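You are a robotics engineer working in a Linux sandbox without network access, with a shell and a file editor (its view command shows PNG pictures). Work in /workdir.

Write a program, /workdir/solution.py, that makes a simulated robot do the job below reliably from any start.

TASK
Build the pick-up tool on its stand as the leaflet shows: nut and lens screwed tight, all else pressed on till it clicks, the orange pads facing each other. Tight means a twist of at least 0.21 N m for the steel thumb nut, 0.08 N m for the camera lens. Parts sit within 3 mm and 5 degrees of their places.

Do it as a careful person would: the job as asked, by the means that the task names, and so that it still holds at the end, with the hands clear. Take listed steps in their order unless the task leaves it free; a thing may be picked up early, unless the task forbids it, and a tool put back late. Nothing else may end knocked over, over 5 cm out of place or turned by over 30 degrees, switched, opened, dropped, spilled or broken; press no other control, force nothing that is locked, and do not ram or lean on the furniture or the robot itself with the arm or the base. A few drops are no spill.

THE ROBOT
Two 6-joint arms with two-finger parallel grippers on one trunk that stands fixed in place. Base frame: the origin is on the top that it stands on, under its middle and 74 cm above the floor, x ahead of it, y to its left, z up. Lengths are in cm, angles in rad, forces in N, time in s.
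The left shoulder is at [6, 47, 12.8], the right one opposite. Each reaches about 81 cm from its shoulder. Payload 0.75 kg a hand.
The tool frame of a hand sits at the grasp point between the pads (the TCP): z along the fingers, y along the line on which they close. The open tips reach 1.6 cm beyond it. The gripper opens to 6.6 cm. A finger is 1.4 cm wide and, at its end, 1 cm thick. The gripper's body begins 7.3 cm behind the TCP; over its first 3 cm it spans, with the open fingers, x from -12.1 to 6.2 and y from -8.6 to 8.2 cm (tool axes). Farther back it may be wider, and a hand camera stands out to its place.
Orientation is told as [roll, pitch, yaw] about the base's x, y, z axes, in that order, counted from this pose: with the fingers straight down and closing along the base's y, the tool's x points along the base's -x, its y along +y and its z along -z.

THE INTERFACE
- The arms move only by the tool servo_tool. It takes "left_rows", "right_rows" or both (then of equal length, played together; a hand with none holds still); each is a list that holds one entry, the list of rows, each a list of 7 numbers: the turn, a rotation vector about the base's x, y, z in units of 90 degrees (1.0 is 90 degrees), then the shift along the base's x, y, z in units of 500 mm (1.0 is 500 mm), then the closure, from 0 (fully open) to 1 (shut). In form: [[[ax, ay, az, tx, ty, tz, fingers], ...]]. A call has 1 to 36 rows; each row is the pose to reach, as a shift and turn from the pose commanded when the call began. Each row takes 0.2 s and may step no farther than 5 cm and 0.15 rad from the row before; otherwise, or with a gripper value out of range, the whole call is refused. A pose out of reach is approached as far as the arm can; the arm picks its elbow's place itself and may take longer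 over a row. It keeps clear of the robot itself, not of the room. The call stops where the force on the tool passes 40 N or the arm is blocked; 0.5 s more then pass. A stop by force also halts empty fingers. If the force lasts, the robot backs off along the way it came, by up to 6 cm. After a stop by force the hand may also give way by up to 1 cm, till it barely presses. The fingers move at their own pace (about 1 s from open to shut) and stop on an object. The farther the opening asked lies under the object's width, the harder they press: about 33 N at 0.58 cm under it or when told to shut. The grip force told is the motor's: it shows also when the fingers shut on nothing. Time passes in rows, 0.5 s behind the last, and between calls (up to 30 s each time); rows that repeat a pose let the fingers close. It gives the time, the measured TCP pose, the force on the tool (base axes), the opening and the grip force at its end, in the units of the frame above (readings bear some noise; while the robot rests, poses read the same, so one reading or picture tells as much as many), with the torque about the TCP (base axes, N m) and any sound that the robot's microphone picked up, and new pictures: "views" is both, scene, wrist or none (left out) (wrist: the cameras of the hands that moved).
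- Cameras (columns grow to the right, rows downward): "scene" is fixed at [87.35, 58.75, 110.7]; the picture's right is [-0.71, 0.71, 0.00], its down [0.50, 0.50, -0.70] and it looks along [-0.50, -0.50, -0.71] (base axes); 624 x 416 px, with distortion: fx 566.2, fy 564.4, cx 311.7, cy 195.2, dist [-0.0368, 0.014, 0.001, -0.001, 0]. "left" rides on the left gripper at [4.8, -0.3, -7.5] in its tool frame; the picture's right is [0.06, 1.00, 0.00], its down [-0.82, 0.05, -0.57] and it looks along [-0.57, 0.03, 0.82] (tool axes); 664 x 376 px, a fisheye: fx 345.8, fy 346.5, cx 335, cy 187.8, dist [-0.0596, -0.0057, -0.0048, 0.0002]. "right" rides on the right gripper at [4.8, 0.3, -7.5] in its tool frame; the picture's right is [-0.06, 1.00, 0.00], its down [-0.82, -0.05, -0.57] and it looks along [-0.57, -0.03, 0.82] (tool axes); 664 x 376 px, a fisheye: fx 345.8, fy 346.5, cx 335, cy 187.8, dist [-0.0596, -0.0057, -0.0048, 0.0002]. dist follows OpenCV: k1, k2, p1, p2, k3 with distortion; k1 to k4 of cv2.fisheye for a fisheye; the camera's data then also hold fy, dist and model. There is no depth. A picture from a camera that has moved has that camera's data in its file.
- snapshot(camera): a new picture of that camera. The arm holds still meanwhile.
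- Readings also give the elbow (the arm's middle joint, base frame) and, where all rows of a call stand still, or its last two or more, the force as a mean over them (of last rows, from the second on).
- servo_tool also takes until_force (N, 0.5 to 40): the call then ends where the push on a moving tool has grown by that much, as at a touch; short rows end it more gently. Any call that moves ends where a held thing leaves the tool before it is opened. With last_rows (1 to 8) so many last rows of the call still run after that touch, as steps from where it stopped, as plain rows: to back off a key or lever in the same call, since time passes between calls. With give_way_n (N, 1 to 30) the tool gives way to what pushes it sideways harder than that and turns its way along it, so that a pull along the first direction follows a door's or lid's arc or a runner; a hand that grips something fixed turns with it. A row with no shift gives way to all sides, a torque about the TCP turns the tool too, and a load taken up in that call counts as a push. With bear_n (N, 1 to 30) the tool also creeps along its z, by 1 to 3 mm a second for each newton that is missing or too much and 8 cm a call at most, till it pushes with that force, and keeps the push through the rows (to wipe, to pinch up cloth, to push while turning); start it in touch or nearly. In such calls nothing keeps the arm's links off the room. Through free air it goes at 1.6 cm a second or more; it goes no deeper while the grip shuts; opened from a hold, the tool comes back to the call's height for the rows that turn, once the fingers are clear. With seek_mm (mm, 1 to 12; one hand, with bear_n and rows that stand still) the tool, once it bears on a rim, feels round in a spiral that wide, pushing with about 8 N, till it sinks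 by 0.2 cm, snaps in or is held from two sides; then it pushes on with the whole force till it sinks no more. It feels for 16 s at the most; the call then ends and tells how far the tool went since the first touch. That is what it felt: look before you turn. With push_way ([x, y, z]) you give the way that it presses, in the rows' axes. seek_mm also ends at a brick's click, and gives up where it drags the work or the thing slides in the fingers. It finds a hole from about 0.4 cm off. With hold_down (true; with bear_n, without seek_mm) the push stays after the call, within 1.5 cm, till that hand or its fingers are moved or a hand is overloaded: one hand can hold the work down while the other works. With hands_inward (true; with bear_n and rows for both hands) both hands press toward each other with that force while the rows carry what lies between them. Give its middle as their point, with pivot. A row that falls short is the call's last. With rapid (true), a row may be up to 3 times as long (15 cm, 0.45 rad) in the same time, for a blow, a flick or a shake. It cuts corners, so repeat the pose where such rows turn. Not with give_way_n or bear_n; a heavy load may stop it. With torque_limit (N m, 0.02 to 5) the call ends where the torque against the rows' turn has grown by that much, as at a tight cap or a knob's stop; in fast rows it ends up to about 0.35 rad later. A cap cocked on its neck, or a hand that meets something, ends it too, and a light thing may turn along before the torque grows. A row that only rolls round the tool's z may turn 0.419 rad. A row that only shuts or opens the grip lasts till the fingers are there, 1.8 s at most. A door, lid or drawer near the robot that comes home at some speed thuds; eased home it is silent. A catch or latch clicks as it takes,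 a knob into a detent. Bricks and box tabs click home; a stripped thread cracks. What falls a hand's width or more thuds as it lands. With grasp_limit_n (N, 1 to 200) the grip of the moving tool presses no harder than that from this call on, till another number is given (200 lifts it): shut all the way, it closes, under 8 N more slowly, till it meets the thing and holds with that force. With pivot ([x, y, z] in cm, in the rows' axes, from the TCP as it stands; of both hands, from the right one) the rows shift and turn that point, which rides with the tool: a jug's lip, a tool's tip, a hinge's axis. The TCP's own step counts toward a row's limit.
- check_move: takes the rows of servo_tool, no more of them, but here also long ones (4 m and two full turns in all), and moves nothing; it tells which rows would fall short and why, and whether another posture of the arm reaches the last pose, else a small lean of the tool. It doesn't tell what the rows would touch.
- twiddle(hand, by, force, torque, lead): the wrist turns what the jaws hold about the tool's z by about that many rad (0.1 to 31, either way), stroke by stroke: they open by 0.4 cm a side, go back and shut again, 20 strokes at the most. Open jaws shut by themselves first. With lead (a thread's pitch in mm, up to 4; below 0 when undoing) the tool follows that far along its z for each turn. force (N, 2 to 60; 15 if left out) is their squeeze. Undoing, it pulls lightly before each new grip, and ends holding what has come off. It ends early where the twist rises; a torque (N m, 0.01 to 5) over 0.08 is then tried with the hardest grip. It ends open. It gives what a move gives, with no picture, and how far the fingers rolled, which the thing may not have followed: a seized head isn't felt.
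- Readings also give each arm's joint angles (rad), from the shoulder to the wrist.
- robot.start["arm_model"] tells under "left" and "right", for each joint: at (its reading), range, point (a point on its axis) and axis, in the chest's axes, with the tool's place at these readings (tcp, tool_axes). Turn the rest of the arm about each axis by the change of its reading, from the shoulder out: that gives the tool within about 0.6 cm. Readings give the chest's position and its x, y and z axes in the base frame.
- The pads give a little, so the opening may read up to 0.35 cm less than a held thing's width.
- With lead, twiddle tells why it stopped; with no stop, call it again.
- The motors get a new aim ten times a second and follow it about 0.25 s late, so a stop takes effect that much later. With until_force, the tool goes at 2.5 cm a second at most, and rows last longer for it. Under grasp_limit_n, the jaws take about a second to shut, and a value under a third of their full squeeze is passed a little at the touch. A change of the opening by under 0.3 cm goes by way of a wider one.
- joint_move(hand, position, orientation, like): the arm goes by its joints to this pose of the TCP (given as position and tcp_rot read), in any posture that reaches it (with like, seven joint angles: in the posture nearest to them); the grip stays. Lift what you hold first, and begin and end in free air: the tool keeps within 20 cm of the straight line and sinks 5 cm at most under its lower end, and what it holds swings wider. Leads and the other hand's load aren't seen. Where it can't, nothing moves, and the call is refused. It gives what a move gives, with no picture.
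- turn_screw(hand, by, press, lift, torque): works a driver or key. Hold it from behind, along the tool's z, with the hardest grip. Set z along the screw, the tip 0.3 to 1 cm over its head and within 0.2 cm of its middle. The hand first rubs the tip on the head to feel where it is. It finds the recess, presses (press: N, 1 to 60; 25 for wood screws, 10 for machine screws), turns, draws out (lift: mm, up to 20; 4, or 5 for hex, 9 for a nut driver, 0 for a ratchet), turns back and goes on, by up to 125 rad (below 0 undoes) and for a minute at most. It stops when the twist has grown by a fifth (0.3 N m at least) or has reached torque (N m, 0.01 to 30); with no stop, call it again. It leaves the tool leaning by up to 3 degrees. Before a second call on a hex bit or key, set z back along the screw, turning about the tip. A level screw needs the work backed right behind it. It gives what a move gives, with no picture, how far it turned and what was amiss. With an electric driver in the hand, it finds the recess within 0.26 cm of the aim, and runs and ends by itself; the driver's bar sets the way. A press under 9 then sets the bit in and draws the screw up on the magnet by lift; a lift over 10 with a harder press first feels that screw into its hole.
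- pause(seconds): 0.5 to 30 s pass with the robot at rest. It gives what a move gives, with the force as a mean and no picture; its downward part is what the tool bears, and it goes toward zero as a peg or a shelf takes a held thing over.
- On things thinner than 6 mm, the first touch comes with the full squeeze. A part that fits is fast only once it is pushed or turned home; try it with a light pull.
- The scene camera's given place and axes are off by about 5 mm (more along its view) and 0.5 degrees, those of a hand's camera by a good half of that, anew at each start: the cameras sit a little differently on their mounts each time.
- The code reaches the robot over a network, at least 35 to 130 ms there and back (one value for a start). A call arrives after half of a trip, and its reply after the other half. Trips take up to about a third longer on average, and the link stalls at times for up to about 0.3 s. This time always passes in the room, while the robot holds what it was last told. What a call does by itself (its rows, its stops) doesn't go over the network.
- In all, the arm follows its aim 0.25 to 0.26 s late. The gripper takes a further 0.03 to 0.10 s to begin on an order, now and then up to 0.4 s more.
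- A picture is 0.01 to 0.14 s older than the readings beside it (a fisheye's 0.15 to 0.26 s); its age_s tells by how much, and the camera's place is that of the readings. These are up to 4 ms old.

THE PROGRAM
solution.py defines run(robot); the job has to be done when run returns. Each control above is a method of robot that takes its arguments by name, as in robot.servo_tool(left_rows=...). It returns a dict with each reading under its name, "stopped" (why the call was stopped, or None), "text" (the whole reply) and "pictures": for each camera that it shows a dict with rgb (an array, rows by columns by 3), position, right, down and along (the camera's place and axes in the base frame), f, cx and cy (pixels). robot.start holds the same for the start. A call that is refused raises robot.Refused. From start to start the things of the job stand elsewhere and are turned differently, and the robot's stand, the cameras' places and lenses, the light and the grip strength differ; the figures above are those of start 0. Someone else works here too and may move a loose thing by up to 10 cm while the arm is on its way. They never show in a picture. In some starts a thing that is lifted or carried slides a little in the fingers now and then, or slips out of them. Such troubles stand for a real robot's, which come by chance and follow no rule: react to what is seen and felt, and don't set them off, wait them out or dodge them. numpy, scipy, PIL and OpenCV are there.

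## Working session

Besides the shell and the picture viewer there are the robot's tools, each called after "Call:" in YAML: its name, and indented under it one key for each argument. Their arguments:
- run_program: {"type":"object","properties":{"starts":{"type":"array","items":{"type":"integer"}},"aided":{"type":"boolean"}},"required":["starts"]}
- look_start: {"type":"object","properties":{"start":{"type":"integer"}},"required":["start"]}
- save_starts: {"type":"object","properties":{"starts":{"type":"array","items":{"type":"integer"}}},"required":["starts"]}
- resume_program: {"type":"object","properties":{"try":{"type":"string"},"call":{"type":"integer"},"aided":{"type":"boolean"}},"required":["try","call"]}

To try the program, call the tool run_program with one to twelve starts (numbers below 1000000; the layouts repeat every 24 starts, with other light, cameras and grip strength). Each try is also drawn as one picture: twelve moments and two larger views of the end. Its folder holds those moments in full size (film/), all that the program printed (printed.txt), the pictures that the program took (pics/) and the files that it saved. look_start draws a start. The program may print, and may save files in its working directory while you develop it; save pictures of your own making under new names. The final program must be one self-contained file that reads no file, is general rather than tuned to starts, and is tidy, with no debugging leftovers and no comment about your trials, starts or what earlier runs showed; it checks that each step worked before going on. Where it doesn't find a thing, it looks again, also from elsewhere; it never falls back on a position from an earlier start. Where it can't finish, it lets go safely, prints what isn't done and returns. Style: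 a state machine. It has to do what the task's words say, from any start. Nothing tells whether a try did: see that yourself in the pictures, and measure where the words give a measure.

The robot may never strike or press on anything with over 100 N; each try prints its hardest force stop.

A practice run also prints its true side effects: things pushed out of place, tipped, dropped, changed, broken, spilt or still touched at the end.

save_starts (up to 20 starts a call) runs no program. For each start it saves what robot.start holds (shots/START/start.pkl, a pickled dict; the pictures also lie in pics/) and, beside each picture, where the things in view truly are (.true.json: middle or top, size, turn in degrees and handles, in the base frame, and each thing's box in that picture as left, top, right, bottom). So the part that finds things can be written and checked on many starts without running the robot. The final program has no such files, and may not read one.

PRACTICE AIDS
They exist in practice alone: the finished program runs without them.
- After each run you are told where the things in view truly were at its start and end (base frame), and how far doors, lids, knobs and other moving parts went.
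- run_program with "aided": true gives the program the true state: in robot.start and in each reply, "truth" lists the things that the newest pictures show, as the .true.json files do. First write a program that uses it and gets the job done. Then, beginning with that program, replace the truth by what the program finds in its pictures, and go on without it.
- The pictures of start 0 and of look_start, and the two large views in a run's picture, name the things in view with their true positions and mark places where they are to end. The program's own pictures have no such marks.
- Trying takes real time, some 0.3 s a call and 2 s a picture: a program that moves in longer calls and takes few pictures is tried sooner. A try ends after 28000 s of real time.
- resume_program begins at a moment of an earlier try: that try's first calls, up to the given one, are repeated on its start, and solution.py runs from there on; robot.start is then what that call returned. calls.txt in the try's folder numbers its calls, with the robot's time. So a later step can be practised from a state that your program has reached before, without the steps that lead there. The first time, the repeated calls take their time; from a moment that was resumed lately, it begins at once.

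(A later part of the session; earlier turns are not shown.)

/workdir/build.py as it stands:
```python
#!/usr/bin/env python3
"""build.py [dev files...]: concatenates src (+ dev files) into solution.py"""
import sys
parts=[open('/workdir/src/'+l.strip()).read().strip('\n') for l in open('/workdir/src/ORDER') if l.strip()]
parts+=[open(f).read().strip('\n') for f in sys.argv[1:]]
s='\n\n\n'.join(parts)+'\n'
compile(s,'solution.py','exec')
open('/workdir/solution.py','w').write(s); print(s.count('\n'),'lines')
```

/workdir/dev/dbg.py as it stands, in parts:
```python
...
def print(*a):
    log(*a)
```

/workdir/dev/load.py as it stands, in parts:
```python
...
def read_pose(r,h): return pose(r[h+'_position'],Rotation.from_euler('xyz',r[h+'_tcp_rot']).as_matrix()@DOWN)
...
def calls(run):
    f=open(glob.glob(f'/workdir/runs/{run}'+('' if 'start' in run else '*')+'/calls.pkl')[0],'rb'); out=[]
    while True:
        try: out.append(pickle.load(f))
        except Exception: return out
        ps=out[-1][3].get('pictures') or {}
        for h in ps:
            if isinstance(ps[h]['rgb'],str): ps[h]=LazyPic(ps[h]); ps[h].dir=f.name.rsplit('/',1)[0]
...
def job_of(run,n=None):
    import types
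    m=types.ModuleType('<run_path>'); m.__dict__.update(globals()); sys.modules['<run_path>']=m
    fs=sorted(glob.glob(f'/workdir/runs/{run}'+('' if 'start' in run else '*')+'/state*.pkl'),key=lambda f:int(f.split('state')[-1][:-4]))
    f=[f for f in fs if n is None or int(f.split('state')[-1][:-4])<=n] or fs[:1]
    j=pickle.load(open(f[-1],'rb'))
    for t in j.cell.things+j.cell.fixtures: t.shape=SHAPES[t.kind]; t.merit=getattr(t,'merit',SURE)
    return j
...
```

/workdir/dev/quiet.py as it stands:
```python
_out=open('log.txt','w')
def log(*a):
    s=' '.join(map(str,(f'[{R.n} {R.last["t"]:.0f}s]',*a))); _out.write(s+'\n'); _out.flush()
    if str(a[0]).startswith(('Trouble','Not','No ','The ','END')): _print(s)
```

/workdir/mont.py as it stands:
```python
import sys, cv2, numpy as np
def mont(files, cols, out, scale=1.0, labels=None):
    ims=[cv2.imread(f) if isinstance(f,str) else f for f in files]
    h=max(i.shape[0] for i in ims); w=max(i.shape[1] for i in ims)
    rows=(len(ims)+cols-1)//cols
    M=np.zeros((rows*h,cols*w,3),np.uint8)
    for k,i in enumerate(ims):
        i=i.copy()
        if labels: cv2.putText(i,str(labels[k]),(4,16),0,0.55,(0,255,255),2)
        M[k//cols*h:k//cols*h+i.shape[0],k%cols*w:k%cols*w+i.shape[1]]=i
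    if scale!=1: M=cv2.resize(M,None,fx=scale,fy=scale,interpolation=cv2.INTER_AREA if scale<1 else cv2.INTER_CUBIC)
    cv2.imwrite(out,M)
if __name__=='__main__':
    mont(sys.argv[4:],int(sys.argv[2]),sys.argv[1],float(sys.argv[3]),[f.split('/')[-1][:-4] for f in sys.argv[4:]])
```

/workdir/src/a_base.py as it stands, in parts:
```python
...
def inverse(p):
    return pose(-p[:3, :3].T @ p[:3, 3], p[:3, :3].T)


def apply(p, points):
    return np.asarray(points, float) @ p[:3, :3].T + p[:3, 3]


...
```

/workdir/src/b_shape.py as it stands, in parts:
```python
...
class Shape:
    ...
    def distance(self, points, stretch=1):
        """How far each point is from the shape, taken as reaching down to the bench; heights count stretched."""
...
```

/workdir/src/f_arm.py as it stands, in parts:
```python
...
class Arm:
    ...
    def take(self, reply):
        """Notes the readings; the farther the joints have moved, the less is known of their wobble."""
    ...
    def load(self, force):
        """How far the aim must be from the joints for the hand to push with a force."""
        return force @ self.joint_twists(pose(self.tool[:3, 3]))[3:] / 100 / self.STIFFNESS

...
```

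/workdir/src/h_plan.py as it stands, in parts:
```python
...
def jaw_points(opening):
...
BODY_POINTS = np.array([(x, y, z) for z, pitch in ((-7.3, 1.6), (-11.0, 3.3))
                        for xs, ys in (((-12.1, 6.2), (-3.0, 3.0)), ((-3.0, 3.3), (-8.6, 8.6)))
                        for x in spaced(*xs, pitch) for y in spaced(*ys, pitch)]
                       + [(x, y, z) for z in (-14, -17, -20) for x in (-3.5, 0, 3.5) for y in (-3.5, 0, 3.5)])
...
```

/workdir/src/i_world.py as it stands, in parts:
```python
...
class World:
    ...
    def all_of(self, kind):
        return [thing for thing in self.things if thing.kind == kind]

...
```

View /workdir/v/m.png

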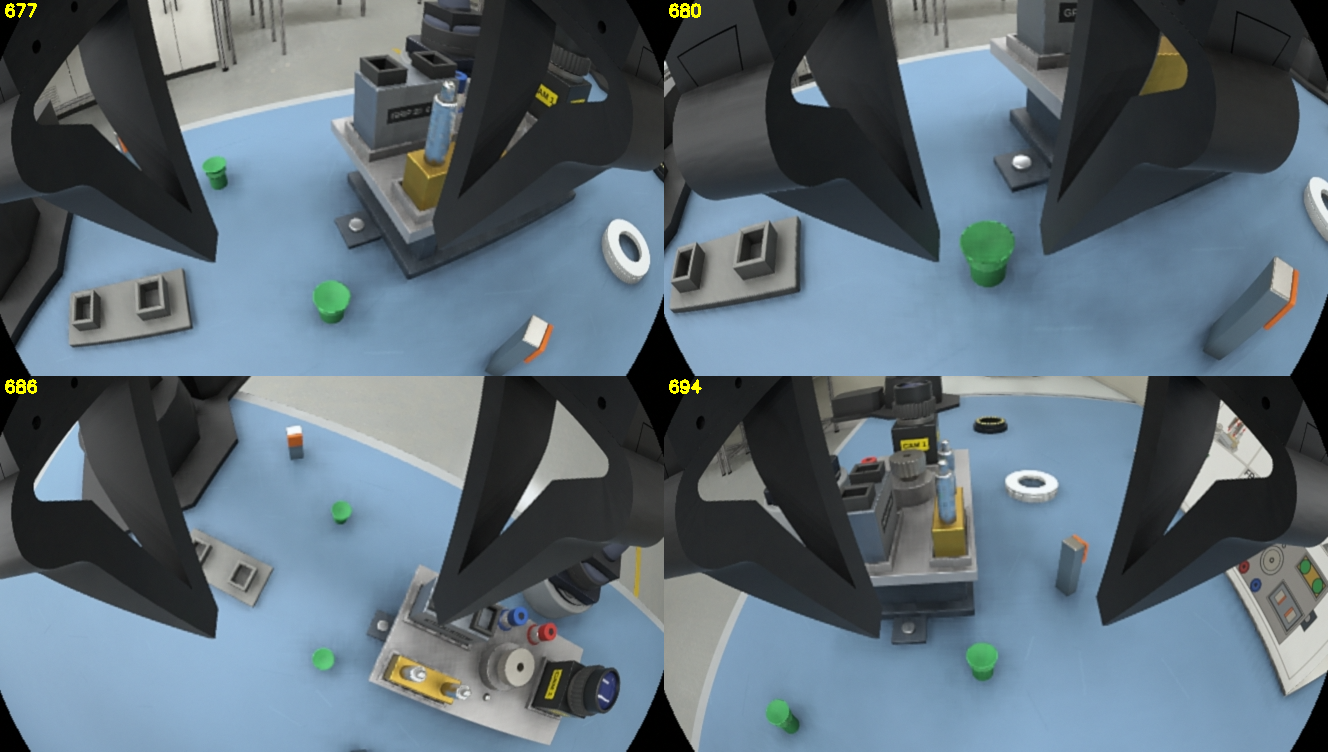

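```bash
cd /workdir; cat > dev/q1.py <<'E'
exec(open('/workdir/dev/load.py').read())
j=job_of('049_start183',674); C=calls('049_start183'); W=j.cell
for n in (681,750):
    a=W.arms[1]; a.take(C[n][3]); T=a.tool
    print(n,'tool',T[:3,3],a.opening)
    for t in W.things:
        for nm,P in (('jaw',jaw_points(3.0)),('body',BODY_POINTS)):
            d=t.shape.distance(apply(inverse(t.at),apply(T,P)))
            if d.min()<4: print('  ',t.kind,nm,round(d.min(),2),P[d.argmin()], 'top in tool',apply(inverse(T),apply(t.at,Z*t.shape.high[2])))
    vb=W.all_of('vacuum block')[0]
    for s in (-1,1): print('stem',apply(inverse(T),apply(vb.at,(1.6*s,0,6.1))))
    for sx in (-1,1):
      for sy in (-1,1): print('vb corner',apply(inverse(T),apply(vb.at,(2.5*sx,.9*sy,2.33))))
    pl=W.all_of('plate')[0]
    for sx in (-1,1):
      for sy in (-1,1): print('plate corner',apply(inverse(T),apply(pl.at,(9.5*sx,4.8*sy,.8))))
E
python3 dev/q1.py
```

```text
681 tool [ 17.7  -18.69   2.64] 2.81
   plate jaw 0.93 [-0.7 -2.5  1.5] top in tool [ -9.33 -11.18  -2.11]
   cup jaw 0.42 [-0.17  1.5   1.5 ] top in tool [-0.25  0.18  0.8 ]
   vacuum block jaw 1.81 [-0.7  -3.42 -1.2 ] top in tool [-5.42 -6.21 -7.6 ]
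   vacuum block body 1.23 [-4.47 -3.   -7.3 ] top in tool [-5.42 -6.21 -7.6 ]
   gripper body body 1.8 [-9.05 -3.   -7.3 ] top in tool [-9.91 -4.69 -5.27]
   stand jaw 2.43 [-0.7 -2.5  1.5] top in tool [ -9.55 -11.12  -3.26]
   finger jaw 3.03 [ 2.53 -4.86 -3.6 ] top in tool [ 3.75 -8.14 -2.42]
stem [-5.87 -7.74 -7.49]
stem [-4.97 -4.67 -7.71]
vb corner [-6.19 -8.3  -3.56]
vb corner [-4.5  -8.81 -3.91]
vb corner [-4.79 -3.51 -3.91]
vb corner [-3.1  -4.03 -4.26]
plate corner [-16.12 -18.89   1.1 ]
plate corner [ -7.1  -21.62  -0.74]
plate corner [-10.9   -0.68  -0.32]
plate corner [-1.89 -3.41 -2.16]
750 tool [ 17.72 -18.47   2.67] 2.72
   plate jaw 0.73 [-0.7 -2.5  1.5] top in tool [ -9.18 -11.04  -2.19]
   cup jaw 0.24 [-0.12  1.5   0.9 ] top in tool [-0.21  0.38  0.82]
   vacuum block jaw 1.67 [-0.7 -2.5  1.5] top in tool [-5.37 -5.94 -7.63]
   vacuum block body 0.97 [-4.47 -3.   -7.3 ] top in tool [-5.37 -5.94 -7.63]
   gripper body body 1.84 [-9.05 -3.   -7.3 ] top in tool [-9.86 -4.52 -5.24]
   stand jaw 2.24 [-0.7 -2.5  1.5] top in tool [ -9.4  -10.97  -3.34]
   finger jaw 2.79 [ 2.53 -4.86 -3.6 ] top in tool [ 3.86 -7.84 -2.55]
stem [-5.8  -7.48 -7.54]
stem [-4.94 -4.4  -7.73]
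vb corner [-6.08 -8.1  -3.62]
vb corner [-4.39 -8.6  -3.99]
vb corner [-4.74 -3.29 -3.91]
vb corner [-3.05 -3.79 -4.28]
plate corner [-15.85 -18.89   0.95]
plate corner [ -6.81 -21.48  -1.  ]
plate corner [-10.86  -0.59  -0.23]
plate corner [-1.82 -3.18 -2.19]
```

```bash
cd /workdir; cat > dev/q2.py <<'E'
exec(open('/workdir/dev/load.py').read())
C=calls('049_start183')
for a,b in ((680,681),(749,750)):
    F=np.array(C[b][3]['right_wrist_force'])-C[a][3]['right_wrist_force']; T=np.array(C[b][3]['right_torque'])-C[a][3]['right_torque']
    R=read_pose(C[b][3],'right')[:3,:3]; f=R.T@F; t=R.T@T*100
    p=np.cross(f,t)/(f@f); print(F,T,'tool F',f,'point',p,'at z=-2.2',p+f*(-2.2-p[2])/f[2],'at z=-7.5',p+f*(-7.5-p[2])/f[2], C[a][3]['right_gripper_width'],C[b][3]['right_gripper_width'],C[b][3]['right_grasp_force'])
E
python3 dev/q2.py; grep -n "def finger_mask" -A25 src/c_view.py | head -60; grep -n "FINGER\|JAW" src/c_view.py | head
```

```text
[ 0.9 -3.7 15.9] [ 0.95  0.14 -0.05] tool F [ -1.3    3.42 -15.93] point [-2.42 -5.28 -0.94] at z=-2.2 [-2.52 -5.01 -2.2 ] at z=-7.5 [-2.95 -3.87 -7.5 ] 3.01 2.81 0.1
[-1.5 -6.4 15.9] [ 0.89 -0.01 -0.05] tool F [ -3.09   6.85 -15.48] point [-1.38 -4.62 -1.77] at z=-2.2 [-1.46 -4.43 -2.2 ] at z=-7.5 [-2.52 -2.08 -7.5 ] 2.86 2.72 0.1
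48:    FINGER = [[(0.55, -0.03, 1.65), (-0.6, -0.03, 1.65), (0.55, 0.15, 1.65), (-0.9, -0.03, -6.5),
76:        for side, corners in product(sides, self.FINGER):
```

```bash
cd /workdir; sed -n 40,100p src/c_view.py; ls runs/049_start183/film | head -20
```

```text
    padded[:len(rows)] = rows
    values = cv2.remap(image, padded.reshape(-1, 256, 2), None, how)
    return values.reshape(len(padded), -1)[:len(rows)].reshape(np.shape(pixels)[:-1] + image.shape[2:])


class View:
    """One picture of a hand's camera, with its colours scaled so that the bench has a set colour."""

    FINGER = [[(0.55, -0.03, 1.65), (-0.6, -0.03, 1.65), (0.55, 0.15, 1.65), (-0.9, -0.03, -6.5),
               (0.9, 3.3, -3.8), (0.9, 3.3, -7.0), (1.3, 0.0, -7.0)],
              [(1.3, 0.7, -3.6), (2.0, 0.7, -3.9), (2.9, 0.7, -5.2), (1.3, 3.2, -3.6), (2.0, 2.6, -3.9),
               (2.9, 2.3, -5.2), (2.9, 0.1, -7.4), (2.9, 4.0, -7.4), (0.9, 0.0, -6.0)]]

    def __init__(self, picture, lens, mount, opening):
        self.lens = lens
        self.clear = self._clear_part(mount, opening, (-1, 1))
        rgb = picture["rgb"].astype(np.float32)
        some = rgb[::4, ::4][self.clear[::4, ::4] > 0]
        bluish = some[(some[:, 2] > 1.12 * some[:, 0] + 4) & (some[:, 1] > some[:, 0]) & (some[:, 1] > 70)]
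        bench = np.median(bluish if len(bluish) > 200 else some, axis=0)
        self.image = rgb * (TABLE_COLOUR / bench).astype(np.float32)
        smooth = cv2.GaussianBlur(self.image, (0, 0), 0.6)
        self.slope_x = cv2.Scharr(smooth, cv2.CV_32F, 1, 0, scale=1 / 32)
        self.slope_y = cv2.Scharr(smooth, cv2.CV_32F, 0, 1, scale=1 / 32)

    def between_jaws(self):
        """The same view for a part that the jaws cannot hide, as it lies wholly between them."""
        view = copy(self)
        view.clear = self._clear_part()
        return view

    def _clear_part(self, mount=None, opening=0.0, sides=()):
        """The part of the picture that neither the fingers nor the lens's rim hide."""
        lens = self.lens
        clear = (lens.grid_rays[..., 2] > np.cos(1.03)).astype(np.uint8)
        share = np.linspace(0, 1, 8)[:, None, None, None]
        for side, corners in product(sides, self.FINGER):
            corners = apply(inverse(mount), (np.array(corners) + (0, opening / 2, 0)) * (1, side, 1))
            pixels = lens.project(corners[:, None] * share + corners * (1 - share)).reshape(-1, 2)
            cv2.fillConvexPoly(clear, cv2.convexHull(pixels.round().astype(np.int32)), 0)
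        return cv2.erode(clear, np.ones((7, 7), np.uint8), borderValue=0)


class Outline:
    """The edge points of a shape that a view can see, with the colour step expected across each."""

    def __init__(self, view, shape, seen_at, hiders=(), on_table=False, up=Z):
        lens = view.lens
        back = inverse(seen_at)
        eye = back[:3, 3]
        points, along = shape.edges(eye)
        local = apply(seen_at, points)
        pixels = lens.project(local)
        keep = sample(view.clear, pixels, cv2.INTER_NEAREST) > 0
        points, along, local, pixels = points[keep], along[keep], local[keep], pixels[keep]
        distance = np.linalg.norm(local, axis=1)
        keep = shape.cast(eye, unit(points - eye))[0] > distance - 0.08
        stretch = lens.project(local + 0.01 * along @ seen_at[:3, :3].T) - pixels
        normals = unit(stretch)[:, ::-1] * (1, -1)
        sides, depths, colours = [], [], []
        for side in (-1, 1):
00_0s.png
01_45s.png
02_108s.png
03_151s.png
04_208s.png
05_327s.png
06_455s.png
07_698s.png
08_818s.png
09_958s.png
10_1178s.png
11_1361s.png
```

```bash
cd /workdir; rm -rf src_bak16; cp -r src src_bak16; python3 build.py dev/wrap.py dev/dbg.py dev/quiet.py; cat dev/resume.txt 2>/dev/null; wc -l solution.py; df -h /workdir | tail -1
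```

```text
2621 lines
036_start0 254
2621 solution.py
/dev/vda        252G   30G   52G  37% /
```

Call:
run_program:
  starts: [173,174,195,196,199,200,201,202,208,209,210,211]
  aided: true

```text
start 173: the program ran to its end; ended at 1303 s after 924 calls; force stops 0; side effects: none; picture: runs/050_start173/film.png
truly, at the start (base frame, cm): adapter plate middle [6.9, 15.6, 1.2], turned 2.0 degrees; steel thumb nut middle [9.5, -19.3, 1.0], turned -167.0 degrees; red air coupling middle [19.9, 26.8, 1.3], turned -140.0 degrees; blue air coupling middle [21.8, -42.9, 1.3], turned 158.0 degrees; black camera middle [15.3, 33.9, 2.5], turned -39.0 degrees; camera lens middle [38.4, 16.8, 1.8], turned 96.0 degrees; ring light middle [22.2, 13.1, 0.8], turned -166.0 degrees; white diffuser middle [29.2, 3.2, 0.6], turned 68.0 degrees; gripper body middle [20.7, -23.7, 2.0], turned 116.0 degrees; vacuum block middle [32.1, -27.9, 3.1], turned -115.0 degrees; gripper finger middle [3.9, -12.8, 2.2], turned 15.0 degrees; suction cup middle [24.9, -9.3, 1.0], turned 155.0 degrees; gripper finger middle [19.2, 5.8, 2.2], turned 31.0 degrees; suction cup middle [24.9, -15.1, 1.0], turned -114.0 degrees; leaflet middle [49.4, -14.3, 13.3], turned -93.0 degrees; finger rest middle [14.2, -31.0, 0.7], turned -90.0 degrees
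truly, at the end (base frame, cm): adapter plate middle [12.8, -5.9, 5.5], turned -90.0 degrees; steel thumb nut middle [12.7, -6.0, 7.6], turned 65.0 degrees; red air coupling middle [9.0, -3.4, 6.4], turned -96.0 degrees; blue air coupling middle [9.0, -6.8, 6.5], turned 147.0 degrees; black camera middle [12.7, 0.7, 7.6], turned 0.0 degrees; camera lens middle [12.7, 0.7, 11.3], turned 157.0 degrees; ring light middle [12.7, 0.7, 12.4], turned -105.0 degrees; white diffuser middle [12.8, 0.7, 13.1], turned 69.0 degrees; gripper body middle [11.0, -12.1, 7.1], turned 90.0 degrees; vacuum block middle [16.1, -12.1, 8.2], turned -90.0 degrees; gripper finger middle [11.0, -10.7, 11.3], turned -91.0 degrees; suction cup middle [16.1, -10.5, 11.5], turned -132.0 degrees; gripper finger middle [11.0, -13.6, 11.3], turned 90.0 degrees; suction cup middle [16.1, -13.7, 11.5], turned 95.0 degrees; finger rest middle [14.2, -31.0, 0.7], turned -90.0 degrees; leaflet middle [49.4, -14.3, 13.3], turned -93.0 degrees
[442 659s] Trouble: the gripper body is not where it was.
[924 1303s] The tool is built.
[924 1303s] END real 2133

start 174: the program ran to its end; ended at 1177 s after 816 calls; force stops 0; side effects: none; picture: runs/050_start174/film.png
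truly, at the start (base frame, cm): adapter plate middle [12.8, 29.0, 1.2], turned -33.0 degrees; steel thumb nut middle [34.7, -10.1, 1.0], turned 41.0 degrees; red air coupling middle [24.8, 2.3, 1.3], turned -74.0 degrees; blue air coupling middle [37.0, -23.4, 1.3], turned 81.0 degrees; black camera middle [12.6, 15.3, 2.5], turned -117.0 degrees; camera lens middle [25.1, 10.0, 1.8], turned 123.0 degrees; ring light middle [35.8, 11.2, 0.8], turned 115.0 degrees; white diffuser middle [40.4, 34.5, 0.6], turned -8.0 degrees; gripper body middle [3.3, -16.3, 2.0], turned -44.0 degrees; vacuum block middle [25.7, -6.5, 3.1], turned 96.0 degrees; gripper finger middle [16.2, -13.6, 2.2], turned 88.0 degrees; suction cup middle [10.2, -35.1, 1.0], turned 176.0 degrees; gripper finger middle [20.0, -42.7, 2.2], turned -91.0 degrees; suction cup middle [25.5, -29.4, 1.0], turned 163.0 degrees; leaflet middle [51.5, 4.6, 13.3], turned -90.0 degrees; finger rest middle [14.2, -26.0, 0.7], turned -90.0 degrees
truly, at the end (base frame, cm): adapter plate middle [12.7, -1.1, 5.5], turned -89.0 degrees; steel thumb nut middle [12.7, -1.0, 7.6], turned 79.0 degrees; red air coupling middle [8.9, 1.5, 6.4], turned -103.0 degrees; blue air coupling middle [8.9, -1.9, 6.4], turned 103.0 degrees; black camera middle [12.7, 5.5, 7.6], turned -90.0 degrees; camera lens middle [12.7, 5.5, 11.3], turned 93.0 degrees; ring light middle [12.7, 5.5, 12.5], turned -105.0 degrees; white diffuser middle [12.7, 5.5, 13.1], turned 67.0 degrees; gripper body middle [11.0, -7.3, 7.1], turned 91.0 degrees; vacuum block middle [16.1, -7.2, 8.2], turned 91.0 degrees; gripper finger middle [11.0, -8.7, 11.3], turned 91.0 degrees; suction cup middle [16.1, -8.8, 11.5], turned -59.0 degrees; gripper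 finger middle [11.0, -5.8, 11.3], turned -89.0 degrees; suction cup middle [16.1, -5.6, 11.5], turned -150.0 degrees; finger rest middle [14.2, -26.0, 0.7], turned -90.0 degrees; leaflet middle [51.5, 4.6, 13.3], turned -90.0 degrees
[253 416s] Trouble: the blue coupling is not where it was.
[816 1177s] The tool is built.
[816 1177s] END real 1920

start 195: the program ran to its end; ended at 1502 s after 1052 calls; force stops 0; side effects: none; picture: runs/050_start195/film.png
truly, at the start (base frame, cm): adapter plate middle [6.2, 23.6, 1.2], turned 68.0 degrees; steel thumb nut middle [20.3, -0.4, 1.0], turned -3.0 degrees; red air coupling middle [34.3, 5.3, 1.3], turned -73.0 degrees; blue air coupling middle [19.4, 9.7, 1.3], turned -164.0 degrees; black camera middle [43.3, 18.3, 2.5], turned 78.0 degrees; camera lens middle [26.9, -3.4, 1.8], turned -145.0 degrees; ring light middle [23.7, 21.7, 0.8], turned -25.0 degrees; white diffuser middle [24.0, 35.8, 0.6], turned -18.0 degrees; gripper body middle [19.7, -41.9, 2.0], turned -137.0 degrees; vacuum block middle [25.0, 4.4, 3.1], turned 162.0 degrees; gripper finger middle [13.6, -36.5, 0.6], turned 17.0 degrees; suction cup middle [23.0, -17.5, 1.0], turned 101.0 degrees; gripper finger middle [32.8, -5.7, 2.2], turned -134.0 degrees; suction cup middle [9.6, -22.6, 1.0], turned 159.0 degrees; finger rest middle [14.7, -28.7, 0.7], turned -86.0 degrees; leaflet middle [50.3, -7.6, 13.3], turned -93.0 degrees
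truly, at the end (base frame, cm): adapter plate middle [12.8, -6.0, 5.5], turned -90.0 degrees; steel thumb nut middle [12.7, -6.0, 7.6], turned -25.0 degrees; red air coupling middle [9.0, -3.4, 6.4], turned -160.0 degrees; blue air coupling middle [9.0, -6.8, 6.4], turned -164.0 degrees; black camera middle [12.7, 0.6, 7.6], turned -90.0 degrees; camera lens middle [12.7, 0.6, 11.3], turned -146.0 degrees; ring light middle [12.8, 0.6, 12.4], turned 108.0 degrees; white diffuser middle [12.8, 0.6, 13.0], turned -46.0 degrees; gripper body middle [11.0, -12.2, 7.1], turned -90.0 degrees; vacuum block middle [16.1, -12.2, 8.2], turned 90.0 degrees; gripper finger middle [11.0, -13.7, 11.3], turned 90.0 degrees; suction cup middle [16.1, -10.6, 11.5], turned -16.0 degrees; gripper finger middle [11.0, -10.8, 11.3], turned -90.0 degrees; suction cup middle [16.1, -13.8, 11.5], turned -81.0 degrees; finger rest middle [14.7, -28.7, 0.7], turned -86.0 degrees; leaflet middle [50.3, -7.6, 13.3], turned -93.0 degrees
[1052 1502s] The tool is built.
[1052 1502s] END real 2472

start 196: the program ran to its end; ended at 1597 s after 1065 calls; force stops 0; side effects: none; picture: runs/050_start196/film.png
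truly, at the start (base frame, cm): adapter plate middle [6.1, 30.1, 1.2], turned -84.0 degrees; steel thumb nut middle [9.1, 9.0, 1.0], turned 170.0 degrees; red air coupling middle [33.6, 6.4, 1.3], turned -66.0 degrees; blue air coupling middle [4.8, 10.0, 1.3], turned 150.0 degrees; black camera middle [20.1, 30.1, 2.5], turned -83.0 degrees; camera lens middle [24.3, -3.7, 1.8], turned -122.0 degrees; ring light middle [27.6, 19.8, 0.8], turned 68.0 degrees; white diffuser middle [34.6, -14.6, 0.6], turned 7.0 degrees; gripper body middle [26.4, -17.2, 2.0], turned 67.0 degrees; vacuum block middle [22.8, 6.1, 3.1], turned 129.0 degrees; gripper finger middle [4.2, -32.0, 2.2], turned 63.0 degrees; suction cup middle [26.2, -33.1, 1.0], turned 150.0 degrees; gripper finger middle [20.4, -41.6, 2.2], turned 149.0 degrees; suction cup middle [8.0, -21.1, 1.0], turned 150.0 degrees; leaflet middle [51.5, -11.3, 13.3], turned -87.0 degrees; finger rest middle [14.2, -31.0, 0.7], turned -90.0 degrees
truly, at the end (base frame, cm): adapter plate middle [12.7, -6.1, 5.5], turned -90.0 degrees; steel thumb nut middle [12.7, -6.0, 7.6], turned 117.0 degrees; red air coupling middle [8.9, -3.5, 6.4], turned 24.0 degrees; blue air coupling middle [9.0, -6.9, 6.4], turned 106.0 degrees; black camera middle [12.7, 0.5, 7.6], turned 0.0 degrees; camera lens middle [12.7, 0.5, 11.3], turned -119.0 degrees; ring light middle [12.7, 0.5, 12.3], turned 51.0 degrees; white diffuser middle [12.7, 0.5, 13.0], turned -168.0 degrees; gripper body middle [11.0, -12.3, 7.1], turned 90.0 degrees; vacuum block middle [16.1, -12.3, 8.2], turned 90.0 degrees; gripper finger middle [11.0, -13.7, 11.3], turned 89.0 degrees; suction cup middle [16.1, -10.7, 11.5], turned -120.0 degrees; gripper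 finger middle [11.0, -10.8, 11.3], turned -91.0 degrees; suction cup middle [16.1, -13.9, 11.5], turned 105.0 degrees; finger rest middle [14.2, -31.0, 0.7], turned -90.0 degrees; leaflet middle [51.5, -11.3, 13.3], turned -87.0 degrees
[92 186s] Trouble: the plate has shifted too far in the hand.
[149 302s] Trouble: the plate is not where it was.
[589 948s] Trouble: the camera is not where it was.
[763 1221s] Trouble: the hand did not get down to the camera.
[1065 1596s] The tool is built.
[1065 1596s] END real 2660

start 199: the program ran to its end; ended at 1470 s after 1003 calls; force stops 0; side effects: none; picture: runs/050_start199/film.png
truly, at the start (base frame, cm): adapter plate middle [5.8, 18.6, 1.2], turned -74.0 degrees; steel thumb nut middle [29.0, -3.4, 1.0], turned 24.0 degrees; red air coupling middle [34.5, -11.6, 1.3], turned 107.0 degrees; blue air coupling middle [7.9, -35.0, 1.3], turned 56.0 degrees; black camera middle [17.8, 22.7, 2.5], turned 120.0 degrees; camera lens middle [29.5, 29.4, 1.8], turned -58.0 degrees; ring light middle [32.1, 20.8, 0.8], turned 113.0 degrees; white diffuser middle [22.5, 8.9, 0.6], turned -116.0 degrees; gripper body middle [36.7, -35.0, 2.0], turned -120.0 degrees; vacuum block middle [27.5, -13.2, 3.1], turned 117.0 degrees; gripper finger middle [24.5, -5.2, 2.2], turned -140.0 degrees; suction cup middle [0.1, -11.7, 1.0], turned -93.0 degrees; gripper finger middle [38.3, -27.6, 2.2], turned -127.0 degrees; suction cup middle [28.7, -24.1, 1.0], turned -44.0 degrees; finger rest middle [14.2, -31.0, 0.7], turned -90.0 degrees; leaflet middle [51.9, -11.3, 13.3], turned -90.0 degrees
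truly, at the end (base frame, cm): adapter plate middle [12.7, -6.1, 5.5], turned -89.0 degrees; steel thumb nut middle [12.7, -6.0, 7.6], turned -22.0 degrees; red air coupling middle [8.8, -3.5, 6.4], turned -13.0 degrees; blue air coupling middle [8.9, -6.9, 6.4], turned -19.0 degrees; black camera middle [12.6, 0.5, 7.6], turned -90.0 degrees; camera lens middle [12.6, 0.5, 11.3], turned 63.0 degrees; ring light middle [12.6, 0.5, 12.4], turned 80.0 degrees; white diffuser middle [12.6, 0.5, 13.1], turned 170.0 degrees; gripper body middle [10.9, -12.3, 7.1], turned 91.0 degrees; vacuum block middle [16.0, -12.2, 8.2], turned -89.0 degrees; gripper finger middle [10.9, -10.8, 11.3], turned -90.0 degrees; suction cup middle [16.0, -13.8, 11.5], turned 0.0 degrees; gripper finger middle [10.9, -13.7, 11.3], turned 90.0 degrees; suction cup middle [16.0, -10.6, 11.5], turned 138.0 degrees; finger rest middle [14.2, -31.0, 0.7], turned -90.0 degrees; leaflet middle [51.9, -11.3, 13.3], turned -90.0 degrees
[1003 1470s] The tool is built.
[1003 1470s] END real 2329

start 200: the program ran to its end; ended at 1651 s after 1115 calls; force stops 0; side effects: none; picture: runs/050_start200/film.png
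truly, at the start (base frame, cm): adapter plate middle [5.3, 22.7, 1.2], turned -89.0 degrees; steel thumb nut middle [22.4, 26.2, 1.0], turned -25.0 degrees; red air coupling middle [36.9, -20.9, 1.3], turned 45.0 degrees; blue air coupling middle [18.2, -19.6, 1.3], turned -91.0 degrees; black camera middle [24.8, 4.8, 2.5], turned 176.0 degrees; camera lens middle [25.0, -5.8, 1.8], turned -71.0 degrees; ring light middle [20.6, 15.3, 0.8], turned -97.0 degrees; white diffuser middle [33.0, 27.2, 0.6], turned 137.0 degrees; gripper body middle [-1.2, -18.8, 2.0], turned 155.0 degrees; vacuum block middle [35.9, -1.3, 3.1], turned -48.0 degrees; gripper finger middle [32.6, -32.3, 2.2], turned -179.0 degrees; suction cup middle [30.6, -3.9, 1.0], turned -81.0 degrees; gripper finger middle [28.7, -24.1, 0.7], turned 92.0 degrees; suction cup middle [33.0, -12.0, 1.0], turned -48.0 degrees; finger rest middle [22.3, -28.6, 0.7], turned -108.0 degrees; leaflet middle [52.5, 0.9, 13.3], turned -88.0 degrees
truly, at the end (base frame, cm): adapter plate middle [12.8, -6.0, 5.5], turned -90.0 degrees; steel thumb nut middle [12.7, -6.0, 7.6], turned -67.0 degrees; red air coupling middle [9.0, -3.4, 6.4], turned -120.0 degrees; blue air coupling middle [9.0, -6.8, 6.4], turned -64.0 degrees; black camera middle [12.8, 0.6, 7.6], turned 90.0 degrees; camera lens middle [12.8, 0.6, 11.3], turned -93.0 degrees; ring light middle [12.8, 0.6, 12.3], turned -36.0 degrees; white diffuser middle [12.8, 0.6, 13.0], turned 92.0 degrees; gripper body middle [10.9, -12.2, 7.1], turned -90.0 degrees; vacuum block middle [16.0, -12.2, 8.2], turned -90.0 degrees; gripper finger middle [10.9, -10.7, 11.3], turned -91.0 degrees; suction cup middle [16.0, -13.8, 11.5], turned 7.0 degrees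; gripper finger middle [10.9, -13.6, 11.3], turned 89.0 degrees; suction cup middle [16.0, -10.6, 11.5], turned -155.0 degrees; finger rest middle [22.3, -28.6, 0.7], turned -108.0 degrees
[89 186s] Trouble: the plate is not where it was.
[449 735s] Trouble: the hand did not get down to the vacuum block.
[473 772s] Trouble: the hand did not get down to the vacuum block.
[570 907s] Trouble: the hand did not get down to the camera.
[599 952s] Trouble: the hand did not get down to the camera.
[1115 1651s] The tool is built.
[1115 1651s] END real 2730

start 201: the program ran to its end; ended at 1411 s after 1140 calls; force stops 0; side effects: none; picture: runs/050_start201/film.png
truly, at the start (base frame, cm): adapter plate middle [4.8, 24.6, 1.2], turned -94.0 degrees; steel thumb nut middle [30.1, 0.1, 1.0], turned -54.0 degrees; red air coupling middle [11.3, -22.2, 1.3], turned -84.0 degrees; blue air coupling middle [34.1, -5.2, 1.3], turned 2.0 degrees; black camera middle [22.1, 32.2, 2.5], turned -96.0 degrees; camera lens middle [18.0, 23.8, 1.8], turned 103.0 degrees; ring light middle [33.6, 18.6, 0.8], turned 42.0 degrees; white diffuser middle [22.0, 4.8, 0.6], turned 103.0 degrees; gripper body middle [30.4, -13.5, 2.0], turned 149.0 degrees; vacuum block middle [31.1, -27.5, 3.1], turned -63.0 degrees; gripper finger middle [7.6, -22.3, 2.2], turned -41.0 degrees; suction cup middle [23.1, -9.6, 1.0], turned -59.0 degrees; gripper finger middle [18.6, -22.4, 2.2], turned -86.0 degrees; suction cup middle [7.6, -36.2, 1.0], turned -94.0 degrees; leaflet middle [50.8, -6.5, 13.3], turned -85.0 degrees; finger rest middle [14.2, -31.0, 0.7], turned -90.0 degrees
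truly, at the end (base frame, cm): adapter plate middle [12.8, -6.0, 5.5], turned -90.0 degrees; steel thumb nut middle [12.7, -6.0, 7.6], turned 134.0 degrees; red air coupling middle [9.0, -3.5, 6.4], turned 78.0 degrees; blue air coupling middle [8.9, -6.9, 6.4], turned -163.0 degrees; black camera middle [12.8, 0.6, 7.6], turned 0.0 degrees; camera lens middle [12.8, 0.6, 11.3], turned 77.0 degrees; ring light middle [12.8, 0.6, 12.4], turned 175.0 degrees; white diffuser middle [12.8, 0.6, 13.1], turned 59.0 degrees; gripper body middle [11.0, -12.2, 7.1], turned -90.0 degrees; vacuum block middle [16.1, -12.2, 8.2], turned 90.0 degrees; gripper finger middle [11.0, -10.8, 11.3], turned -90.0 degrees; suction cup middle [16.1, -10.6, 11.5], turned 121.0 degrees; gripper finger middle [11.0, -13.7, 11.3], turned 90.0 degrees; suction cup middle [16.1, -13.8, 11.5], turned 147.0 degrees; finger rest middle [14.2, -31.0, 0.7], turned -90.0 degrees; leaflet middle [50.8, -6.5, 13.3], turned -85.0 degrees
[1140 1411s] The tool is built.
[1140 1411s] END real 2365

start 202: the program ran to its end; ended at 1460 s after 1033 calls; force stops 0; side effects: none; picture: runs/050_start202/film.png
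truly, at the start (base frame, cm): adapter plate middle [5.8, 24.0, 1.2], turned -70.0 degrees; steel thumb nut middle [28.4, 21.1, 1.0], turned -168.0 degrees; red air coupling middle [35.6, 22.8, 1.3], turned 96.0 degrees; blue air coupling middle [20.6, 5.6, 1.3], turned -129.0 degrees; black camera middle [21.3, 25.8, 2.5], turned -128.0 degrees; camera lens middle [30.1, -11.1, 1.8], turned -76.0 degrees; ring light middle [22.8, -1.5, 0.8], turned -118.0 degrees; white diffuser middle [30.3, 11.7, 0.6], turned 128.0 degrees; gripper body middle [32.0, -4.2, 2.0], turned 16.0 degrees; vacuum block middle [23.3, -22.4, 3.1], turned -123.0 degrees; gripper finger middle [35.8, 0.3, 2.2], turned -77.0 degrees; suction cup middle [32.2, -17.4, 1.0], turned -174.0 degrees; gripper finger middle [16.6, -9.2, 2.2], turned 92.0 degrees; suction cup middle [-0.6, -29.0, 1.0], turned 176.0 degrees; leaflet middle [50.4, -2.6, 13.3], turned -90.0 degrees; finger rest middle [14.2, -21.0, 0.7], turned -90.0 degrees
truly, at the end (base frame, cm): adapter plate middle [12.7, 4.0, 5.5], turned -90.0 degrees; steel thumb nut middle [12.7, 4.0, 7.6], turned -114.0 degrees; red air coupling middle [8.8, 6.6, 6.4], turned -82.0 degrees; blue air coupling middle [8.9, 3.2, 6.4], turned -114.0 degrees; black camera middle [12.6, 10.6, 7.6], turned -180.0 degrees; camera lens middle [12.6, 10.6, 11.3], turned -157.0 degrees; ring light middle [12.6, 10.6, 12.4], turned 48.0 degrees; white diffuser middle [12.6, 10.6, 13.0], turned -97.0 degrees; gripper body middle [10.9, -2.2, 7.1], turned 90.0 degrees; vacuum block middle [16.0, -2.1, 8.2], turned 91.0 degrees; gripper finger middle [10.9, -0.7, 11.3], turned -90.0 degrees; suction cup middle [16.0, -3.7, 11.5], turned -62.0 degrees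; gripper finger middle [10.9, -3.6, 11.3], turned 90.0 degrees; suction cup middle [16.0, -0.5, 11.5], turned -3.0 degrees; finger rest middle [14.2, -21.0, 0.7], turned -90.0 degrees
[329 544s] Trouble: the vacuum block slipped out of the right hand.
[394 640s] Trouble: the gripper body has shifted too far in the hand.
[1033 1460s] The tool is built.
[1033 1460s] END real 2293

start 208: the program ran to its end; ended at 1209 s after 845 calls; force stops 0; side effects: none; picture: runs/050_start208/film.png
truly, at the start (base frame, cm): adapter plate middle [5.6, 18.9, 1.2], turned -100.0 degrees; steel thumb nut middle [26.3, -18.4, 1.0], turned -1.0 degrees; red air coupling middle [31.0, -21.6, 1.3], turned 80.0 degrees; blue air coupling middle [25.9, 18.4, 1.3], turned 86.0 degrees; black camera middle [38.4, 16.4, 2.5], turned 51.0 degrees; camera lens middle [27.5, 29.3, 1.8], turned 101.0 degrees; ring light middle [35.8, 28.1, 0.8], turned 146.0 degrees; white diffuser middle [29.2, -0.1, 0.6], turned 26.0 degrees; gripper body middle [24.0, -9.5, 2.0], turned 67.0 degrees; vacuum block middle [27.9, -42.1, 3.1], turned -106.0 degrees; gripper finger middle [23.3, -25.1, 2.2], turned 65.0 degrees; suction cup middle [4.0, -32.3, 1.0], turned -176.0 degrees; gripper finger middle [0.3, -13.9, 2.2], turned -29.0 degrees; suction cup middle [9.3, -19.9, 1.0], turned -26.0 degrees; leaflet middle [51.5, -12.9, 13.3], turned -88.0 degrees; finger rest middle [14.2, -31.0, 0.7], turned -90.0 degrees
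truly, at the end (base frame, cm): adapter plate middle [12.8, -6.0, 5.5], turned -90.0 degrees; steel thumb nut middle [12.7, -6.0, 7.6], turned 16.0 degrees; red air coupling middle [9.0, -3.4, 6.4], turned 168.0 degrees; blue air coupling middle [9.0, -6.8, 6.4], turned 176.0 degrees; black camera middle [12.8, 0.6, 7.6], turned 0.0 degrees; camera lens middle [12.8, 0.6, 11.3], turned -146.0 degrees; ring light middle [12.8, 0.6, 12.4], turned 119.0 degrees; white diffuser middle [12.8, 0.6, 13.1], turned 41.0 degrees; gripper body middle [11.0, -12.2, 7.1], turned 90.0 degrees; vacuum block middle [16.1, -12.2, 8.2], turned -90.0 degrees; gripper finger middle [11.0, -10.7, 11.3], turned -90.0 degrees; suction cup middle [16.1, -13.8, 11.5], turned -100.0 degrees; gripper finger middle [11.0, -13.6, 11.3], turned 90.0 degrees; suction cup middle [16.1, -10.6, 11.5], turned 19.0 degrees; finger rest middle [14.2, -31.0, 0.7], turned -90.0 degrees; leaflet middle [51.5, -12.9, 13.3], turned -88.0 degrees
[63 126s] Trouble: the plate is not where it was.
[845 1209s] The tool is built.
[845 1209s] END real 1997

start 209: the program ran to its end; ended at 1242 s after 819 calls; force stops 0; side effects: none; picture: runs/050_start209/film.png
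truly, at the start (base frame, cm): adapter plate middle [10.1, 18.6, 1.2], turned -82.0 degrees; steel thumb nut middle [34.1, 3.1, 1.0], turned 39.0 degrees; red air coupling middle [32.2, -8.5, 1.3], turned 122.0 degrees; blue air coupling middle [7.7, -18.9, 1.3], turned -39.0 degrees; black camera middle [21.4, 15.4, 2.5], turned -73.0 degrees; camera lens middle [21.5, 31.5, 1.8], turned -14.0 degrees; ring light middle [30.3, 33.6, 0.8], turned 29.0 degrees; white diffuser middle [30.0, 22.1, 0.6], turned -1.0 degrees; gripper body middle [33.5, -21.9, 2.0], turned 70.0 degrees; vacuum block middle [23.0, -3.7, 3.1], turned -112.0 degrees; gripper finger middle [31.4, -36.5, 2.2], turned 135.0 degrees; suction cup middle [26.1, -17.9, 1.0], turned 57.0 degrees; gripper finger middle [22.6, -27.3, 2.2], turned -151.0 degrees; suction cup middle [17.8, -20.8, 1.0], turned 126.0 degrees; leaflet middle [50.2, -4.6, 13.3], turned -86.0 degrees; finger rest middle [14.2, -31.0, 0.7], turned -90.0 degrees
truly, at the end (base frame, cm): adapter plate middle [12.7, -6.1, 5.5], turned -90.0 degrees; steel thumb nut middle [12.7, -6.0, 7.6], turned -164.0 degrees; red air coupling middle [8.9, -3.5, 6.4], turned 31.0 degrees; blue air coupling middle [9.0, -6.9, 6.5], turned -66.0 degrees; black camera middle [12.7, 0.5, 7.6], turned 90.0 degrees; camera lens middle [12.7, 0.5, 11.3], turned -16.0 degrees; ring light middle [12.7, 0.5, 12.4], turned 0.0 degrees; white diffuser middle [12.7, 0.5, 13.0], turned 89.0 degrees; gripper body middle [11.0, -12.3, 7.1], turned 90.0 degrees; vacuum block middle [16.1, -12.3, 8.2], turned -90.0 degrees; gripper finger middle [11.0, -13.7, 11.3], turned 90.0 degrees; suction cup middle [16.1, -10.7, 11.5], turned 135.0 degrees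; gripper finger middle [11.0, -10.8, 11.3], turned -91.0 degrees; suction cup middle [16.1, -13.9, 11.5], turned 38.0 degrees; finger rest middle [14.2, -31.0, 0.7], turned -90.0 degrees; leaflet middle [50.2, -4.6, 13.3], turned -86.0 degrees
[687 1039s] Trouble: the finger does not go in.
[819 1242s] The tool is built.
[819 1242s] END real 2030

start 210: the program ran to its end; ended at 1415 s after 952 calls; force stops 0; side effects: none; picture: runs/050_start210/film.png
truly, at the start (base frame, cm): adapter plate middle [7.1, 23.9, 1.2], turned -114.0 degrees; steel thumb nut middle [21.9, -7.5, 1.0], turned -13.0 degrees; red air coupling middle [18.4, 13.7, 1.3], turned 102.0 degrees; blue air coupling middle [5.3, -16.1, 1.3], turned -13.0 degrees; black camera middle [25.5, 19.7, 2.5], turned 65.0 degrees; camera lens middle [26.7, 7.7, 1.8], turned 79.0 degrees; ring light middle [39.7, 23.2, 0.8], turned -52.0 degrees; white diffuser middle [31.3, -2.9, 0.6], turned -105.0 degrees; gripper body middle [24.1, -21.1, 2.0], turned -126.0 degrees; vacuum block middle [0.4, -11.2, 3.1], turned -145.0 degrees; gripper finger middle [19.5, 7.6, 2.2], turned 31.0 degrees; suction cup middle [2.1, -33.3, 1.0], turned -90.0 degrees; gripper finger middle [36.2, -41.8, 2.2], turned -60.0 degrees; suction cup middle [33.6, -21.2, 1.0], turned -122.0 degrees; leaflet middle [49.4, -16.7, 13.3], turned -86.0 degrees; finger rest middle [14.2, -31.0, 0.7], turned -90.0 degrees
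truly, at the end (base frame, cm): adapter plate middle [12.6, -6.0, 5.5], turned -89.0 degrees; steel thumb nut middle [12.7, -6.0, 7.6], turned 4.0 degrees; red air coupling middle [8.8, -3.4, 6.4], turned -62.0 degrees; blue air coupling middle [8.8, -6.8, 6.5], turned -13.0 degrees; black camera middle [12.6, 0.6, 7.6], turned -179.0 degrees; camera lens middle [12.6, 0.6, 11.3], turned 79.0 degrees; ring light middle [12.6, 0.6, 12.4], turned -86.0 degrees; white diffuser middle [12.6, 0.6, 13.0], turned 122.0 degrees; gripper body middle [10.9, -12.2, 7.1], turned -90.0 degrees; vacuum block middle [16.0, -12.1, 8.2], turned 91.0 degrees; gripper finger middle [10.9, -13.6, 11.3], turned 90.0 degrees; suction cup middle [16.0, -10.5, 11.5], turned -135.0 degrees; gripper finger middle [10.9, -10.7, 11.3], turned -91.0 degrees; suction cup middle [16.0, -13.7, 11.5], turned 120.0 degrees; finger rest middle [14.2, -31.0, 0.7], turned -90.0 degrees; leaflet middle [49.4, -16.7, 13.3], turned -86.0 degrees
[116 223s] Trouble: the nut is not where it was.
[706 1082s] Trouble: the hand did not get down to the finger.
[831 1236s] Trouble: the finger does not go in.
[952 1415s] The tool is built.
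[952 1415s] END real 2352

start 211: the program ran to its end; ended at 1690 s after 1385 calls; force stops 1, the hardest at 40 N; side effects: none; picture: runs/050_start211/film.png
truly, at the start (base frame, cm): adapter plate middle [11.5, 30.8, 1.2], turned -84.0 degrees; steel thumb nut middle [-3.9, 13.8, 1.0], turned -82.0 degrees; red air coupling middle [22.0, -3.2, 1.3], turned -66.0 degrees; blue air coupling middle [20.9, -24.2, 1.3], turned -135.0 degrees; black camera middle [25.7, 37.4, 2.5], turned -12.0 degrees; camera lens middle [29.7, 0.6, 1.8], turned -56.0 degrees; ring light middle [43.2, 28.3, 0.8], turned 68.0 degrees; white diffuser middle [28.7, 21.6, 0.6], turned 167.0 degrees; gripper body middle [5.7, -15.3, 2.0], turned 117.0 degrees; vacuum block middle [24.8, 9.5, 3.1], turned 79.0 degrees; gripper finger middle [4.1, 7.9, 2.2], turned -1.0 degrees; suction cup middle [5.0, -33.9, 1.0], turned -133.0 degrees; gripper finger middle [6.1, -23.4, 2.2], turned -67.0 degrees; suction cup middle [5.0, -28.0, 1.0], turned 126.0 degrees; leaflet middle [47.3, 1.4, 13.3], turned -94.0 degrees; finger rest middle [14.2, -21.0, 0.7], turned -90.0 degrees
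truly, at the end (base frame, cm): adapter plate middle [12.7, 3.9, 5.5], turned -90.0 degrees; steel thumb nut middle [12.7, 4.0, 7.6], turned 123.0 degrees; red air coupling middle [8.9, 6.5, 6.4], turned -20.0 degrees; blue air coupling middle [8.9, 3.1, 6.4], turned -166.0 degrees; black camera middle [12.7, 10.5, 7.6], turned -90.0 degrees; camera lens middle [12.7, 10.5, 11.3], turned -123.0 degrees; ring light middle [12.7, 10.5, 12.4], turned 143.0 degrees; white diffuser middle [12.7, 10.5, 13.1], turned -59.0 degrees; gripper body middle [10.9, -2.3, 7.1], turned 90.0 degrees; vacuum block middle [16.0, -2.2, 8.2], turned 90.0 degrees; gripper finger middle [10.9, -3.7, 11.3], turned 89.0 degrees; suction cup middle [16.0, -0.6, 11.5], turned -148.0 degrees; gripper finger middle [10.9, -0.8, 11.3], turned -91.0 degrees; suction cup middle [16.0, -3.8, 11.5], turned -97.0 degrees; finger rest middle [14.2, -21.0, 0.7], turned -90.0 degrees; leaflet middle [47.3, 1.4, 13.3], turned -94.0 degrees
[107 196s] Trouble: the right hand has no way there.
[236 350s] Trouble: the plate has shifted too far in the hand.
[687 947s] Trouble: the gripper body is not where it was.
[1257 1501s] Trouble: the finger does not go in.
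[1385 1690s] The tool is built.
[1385 1690s] END real 2861
```

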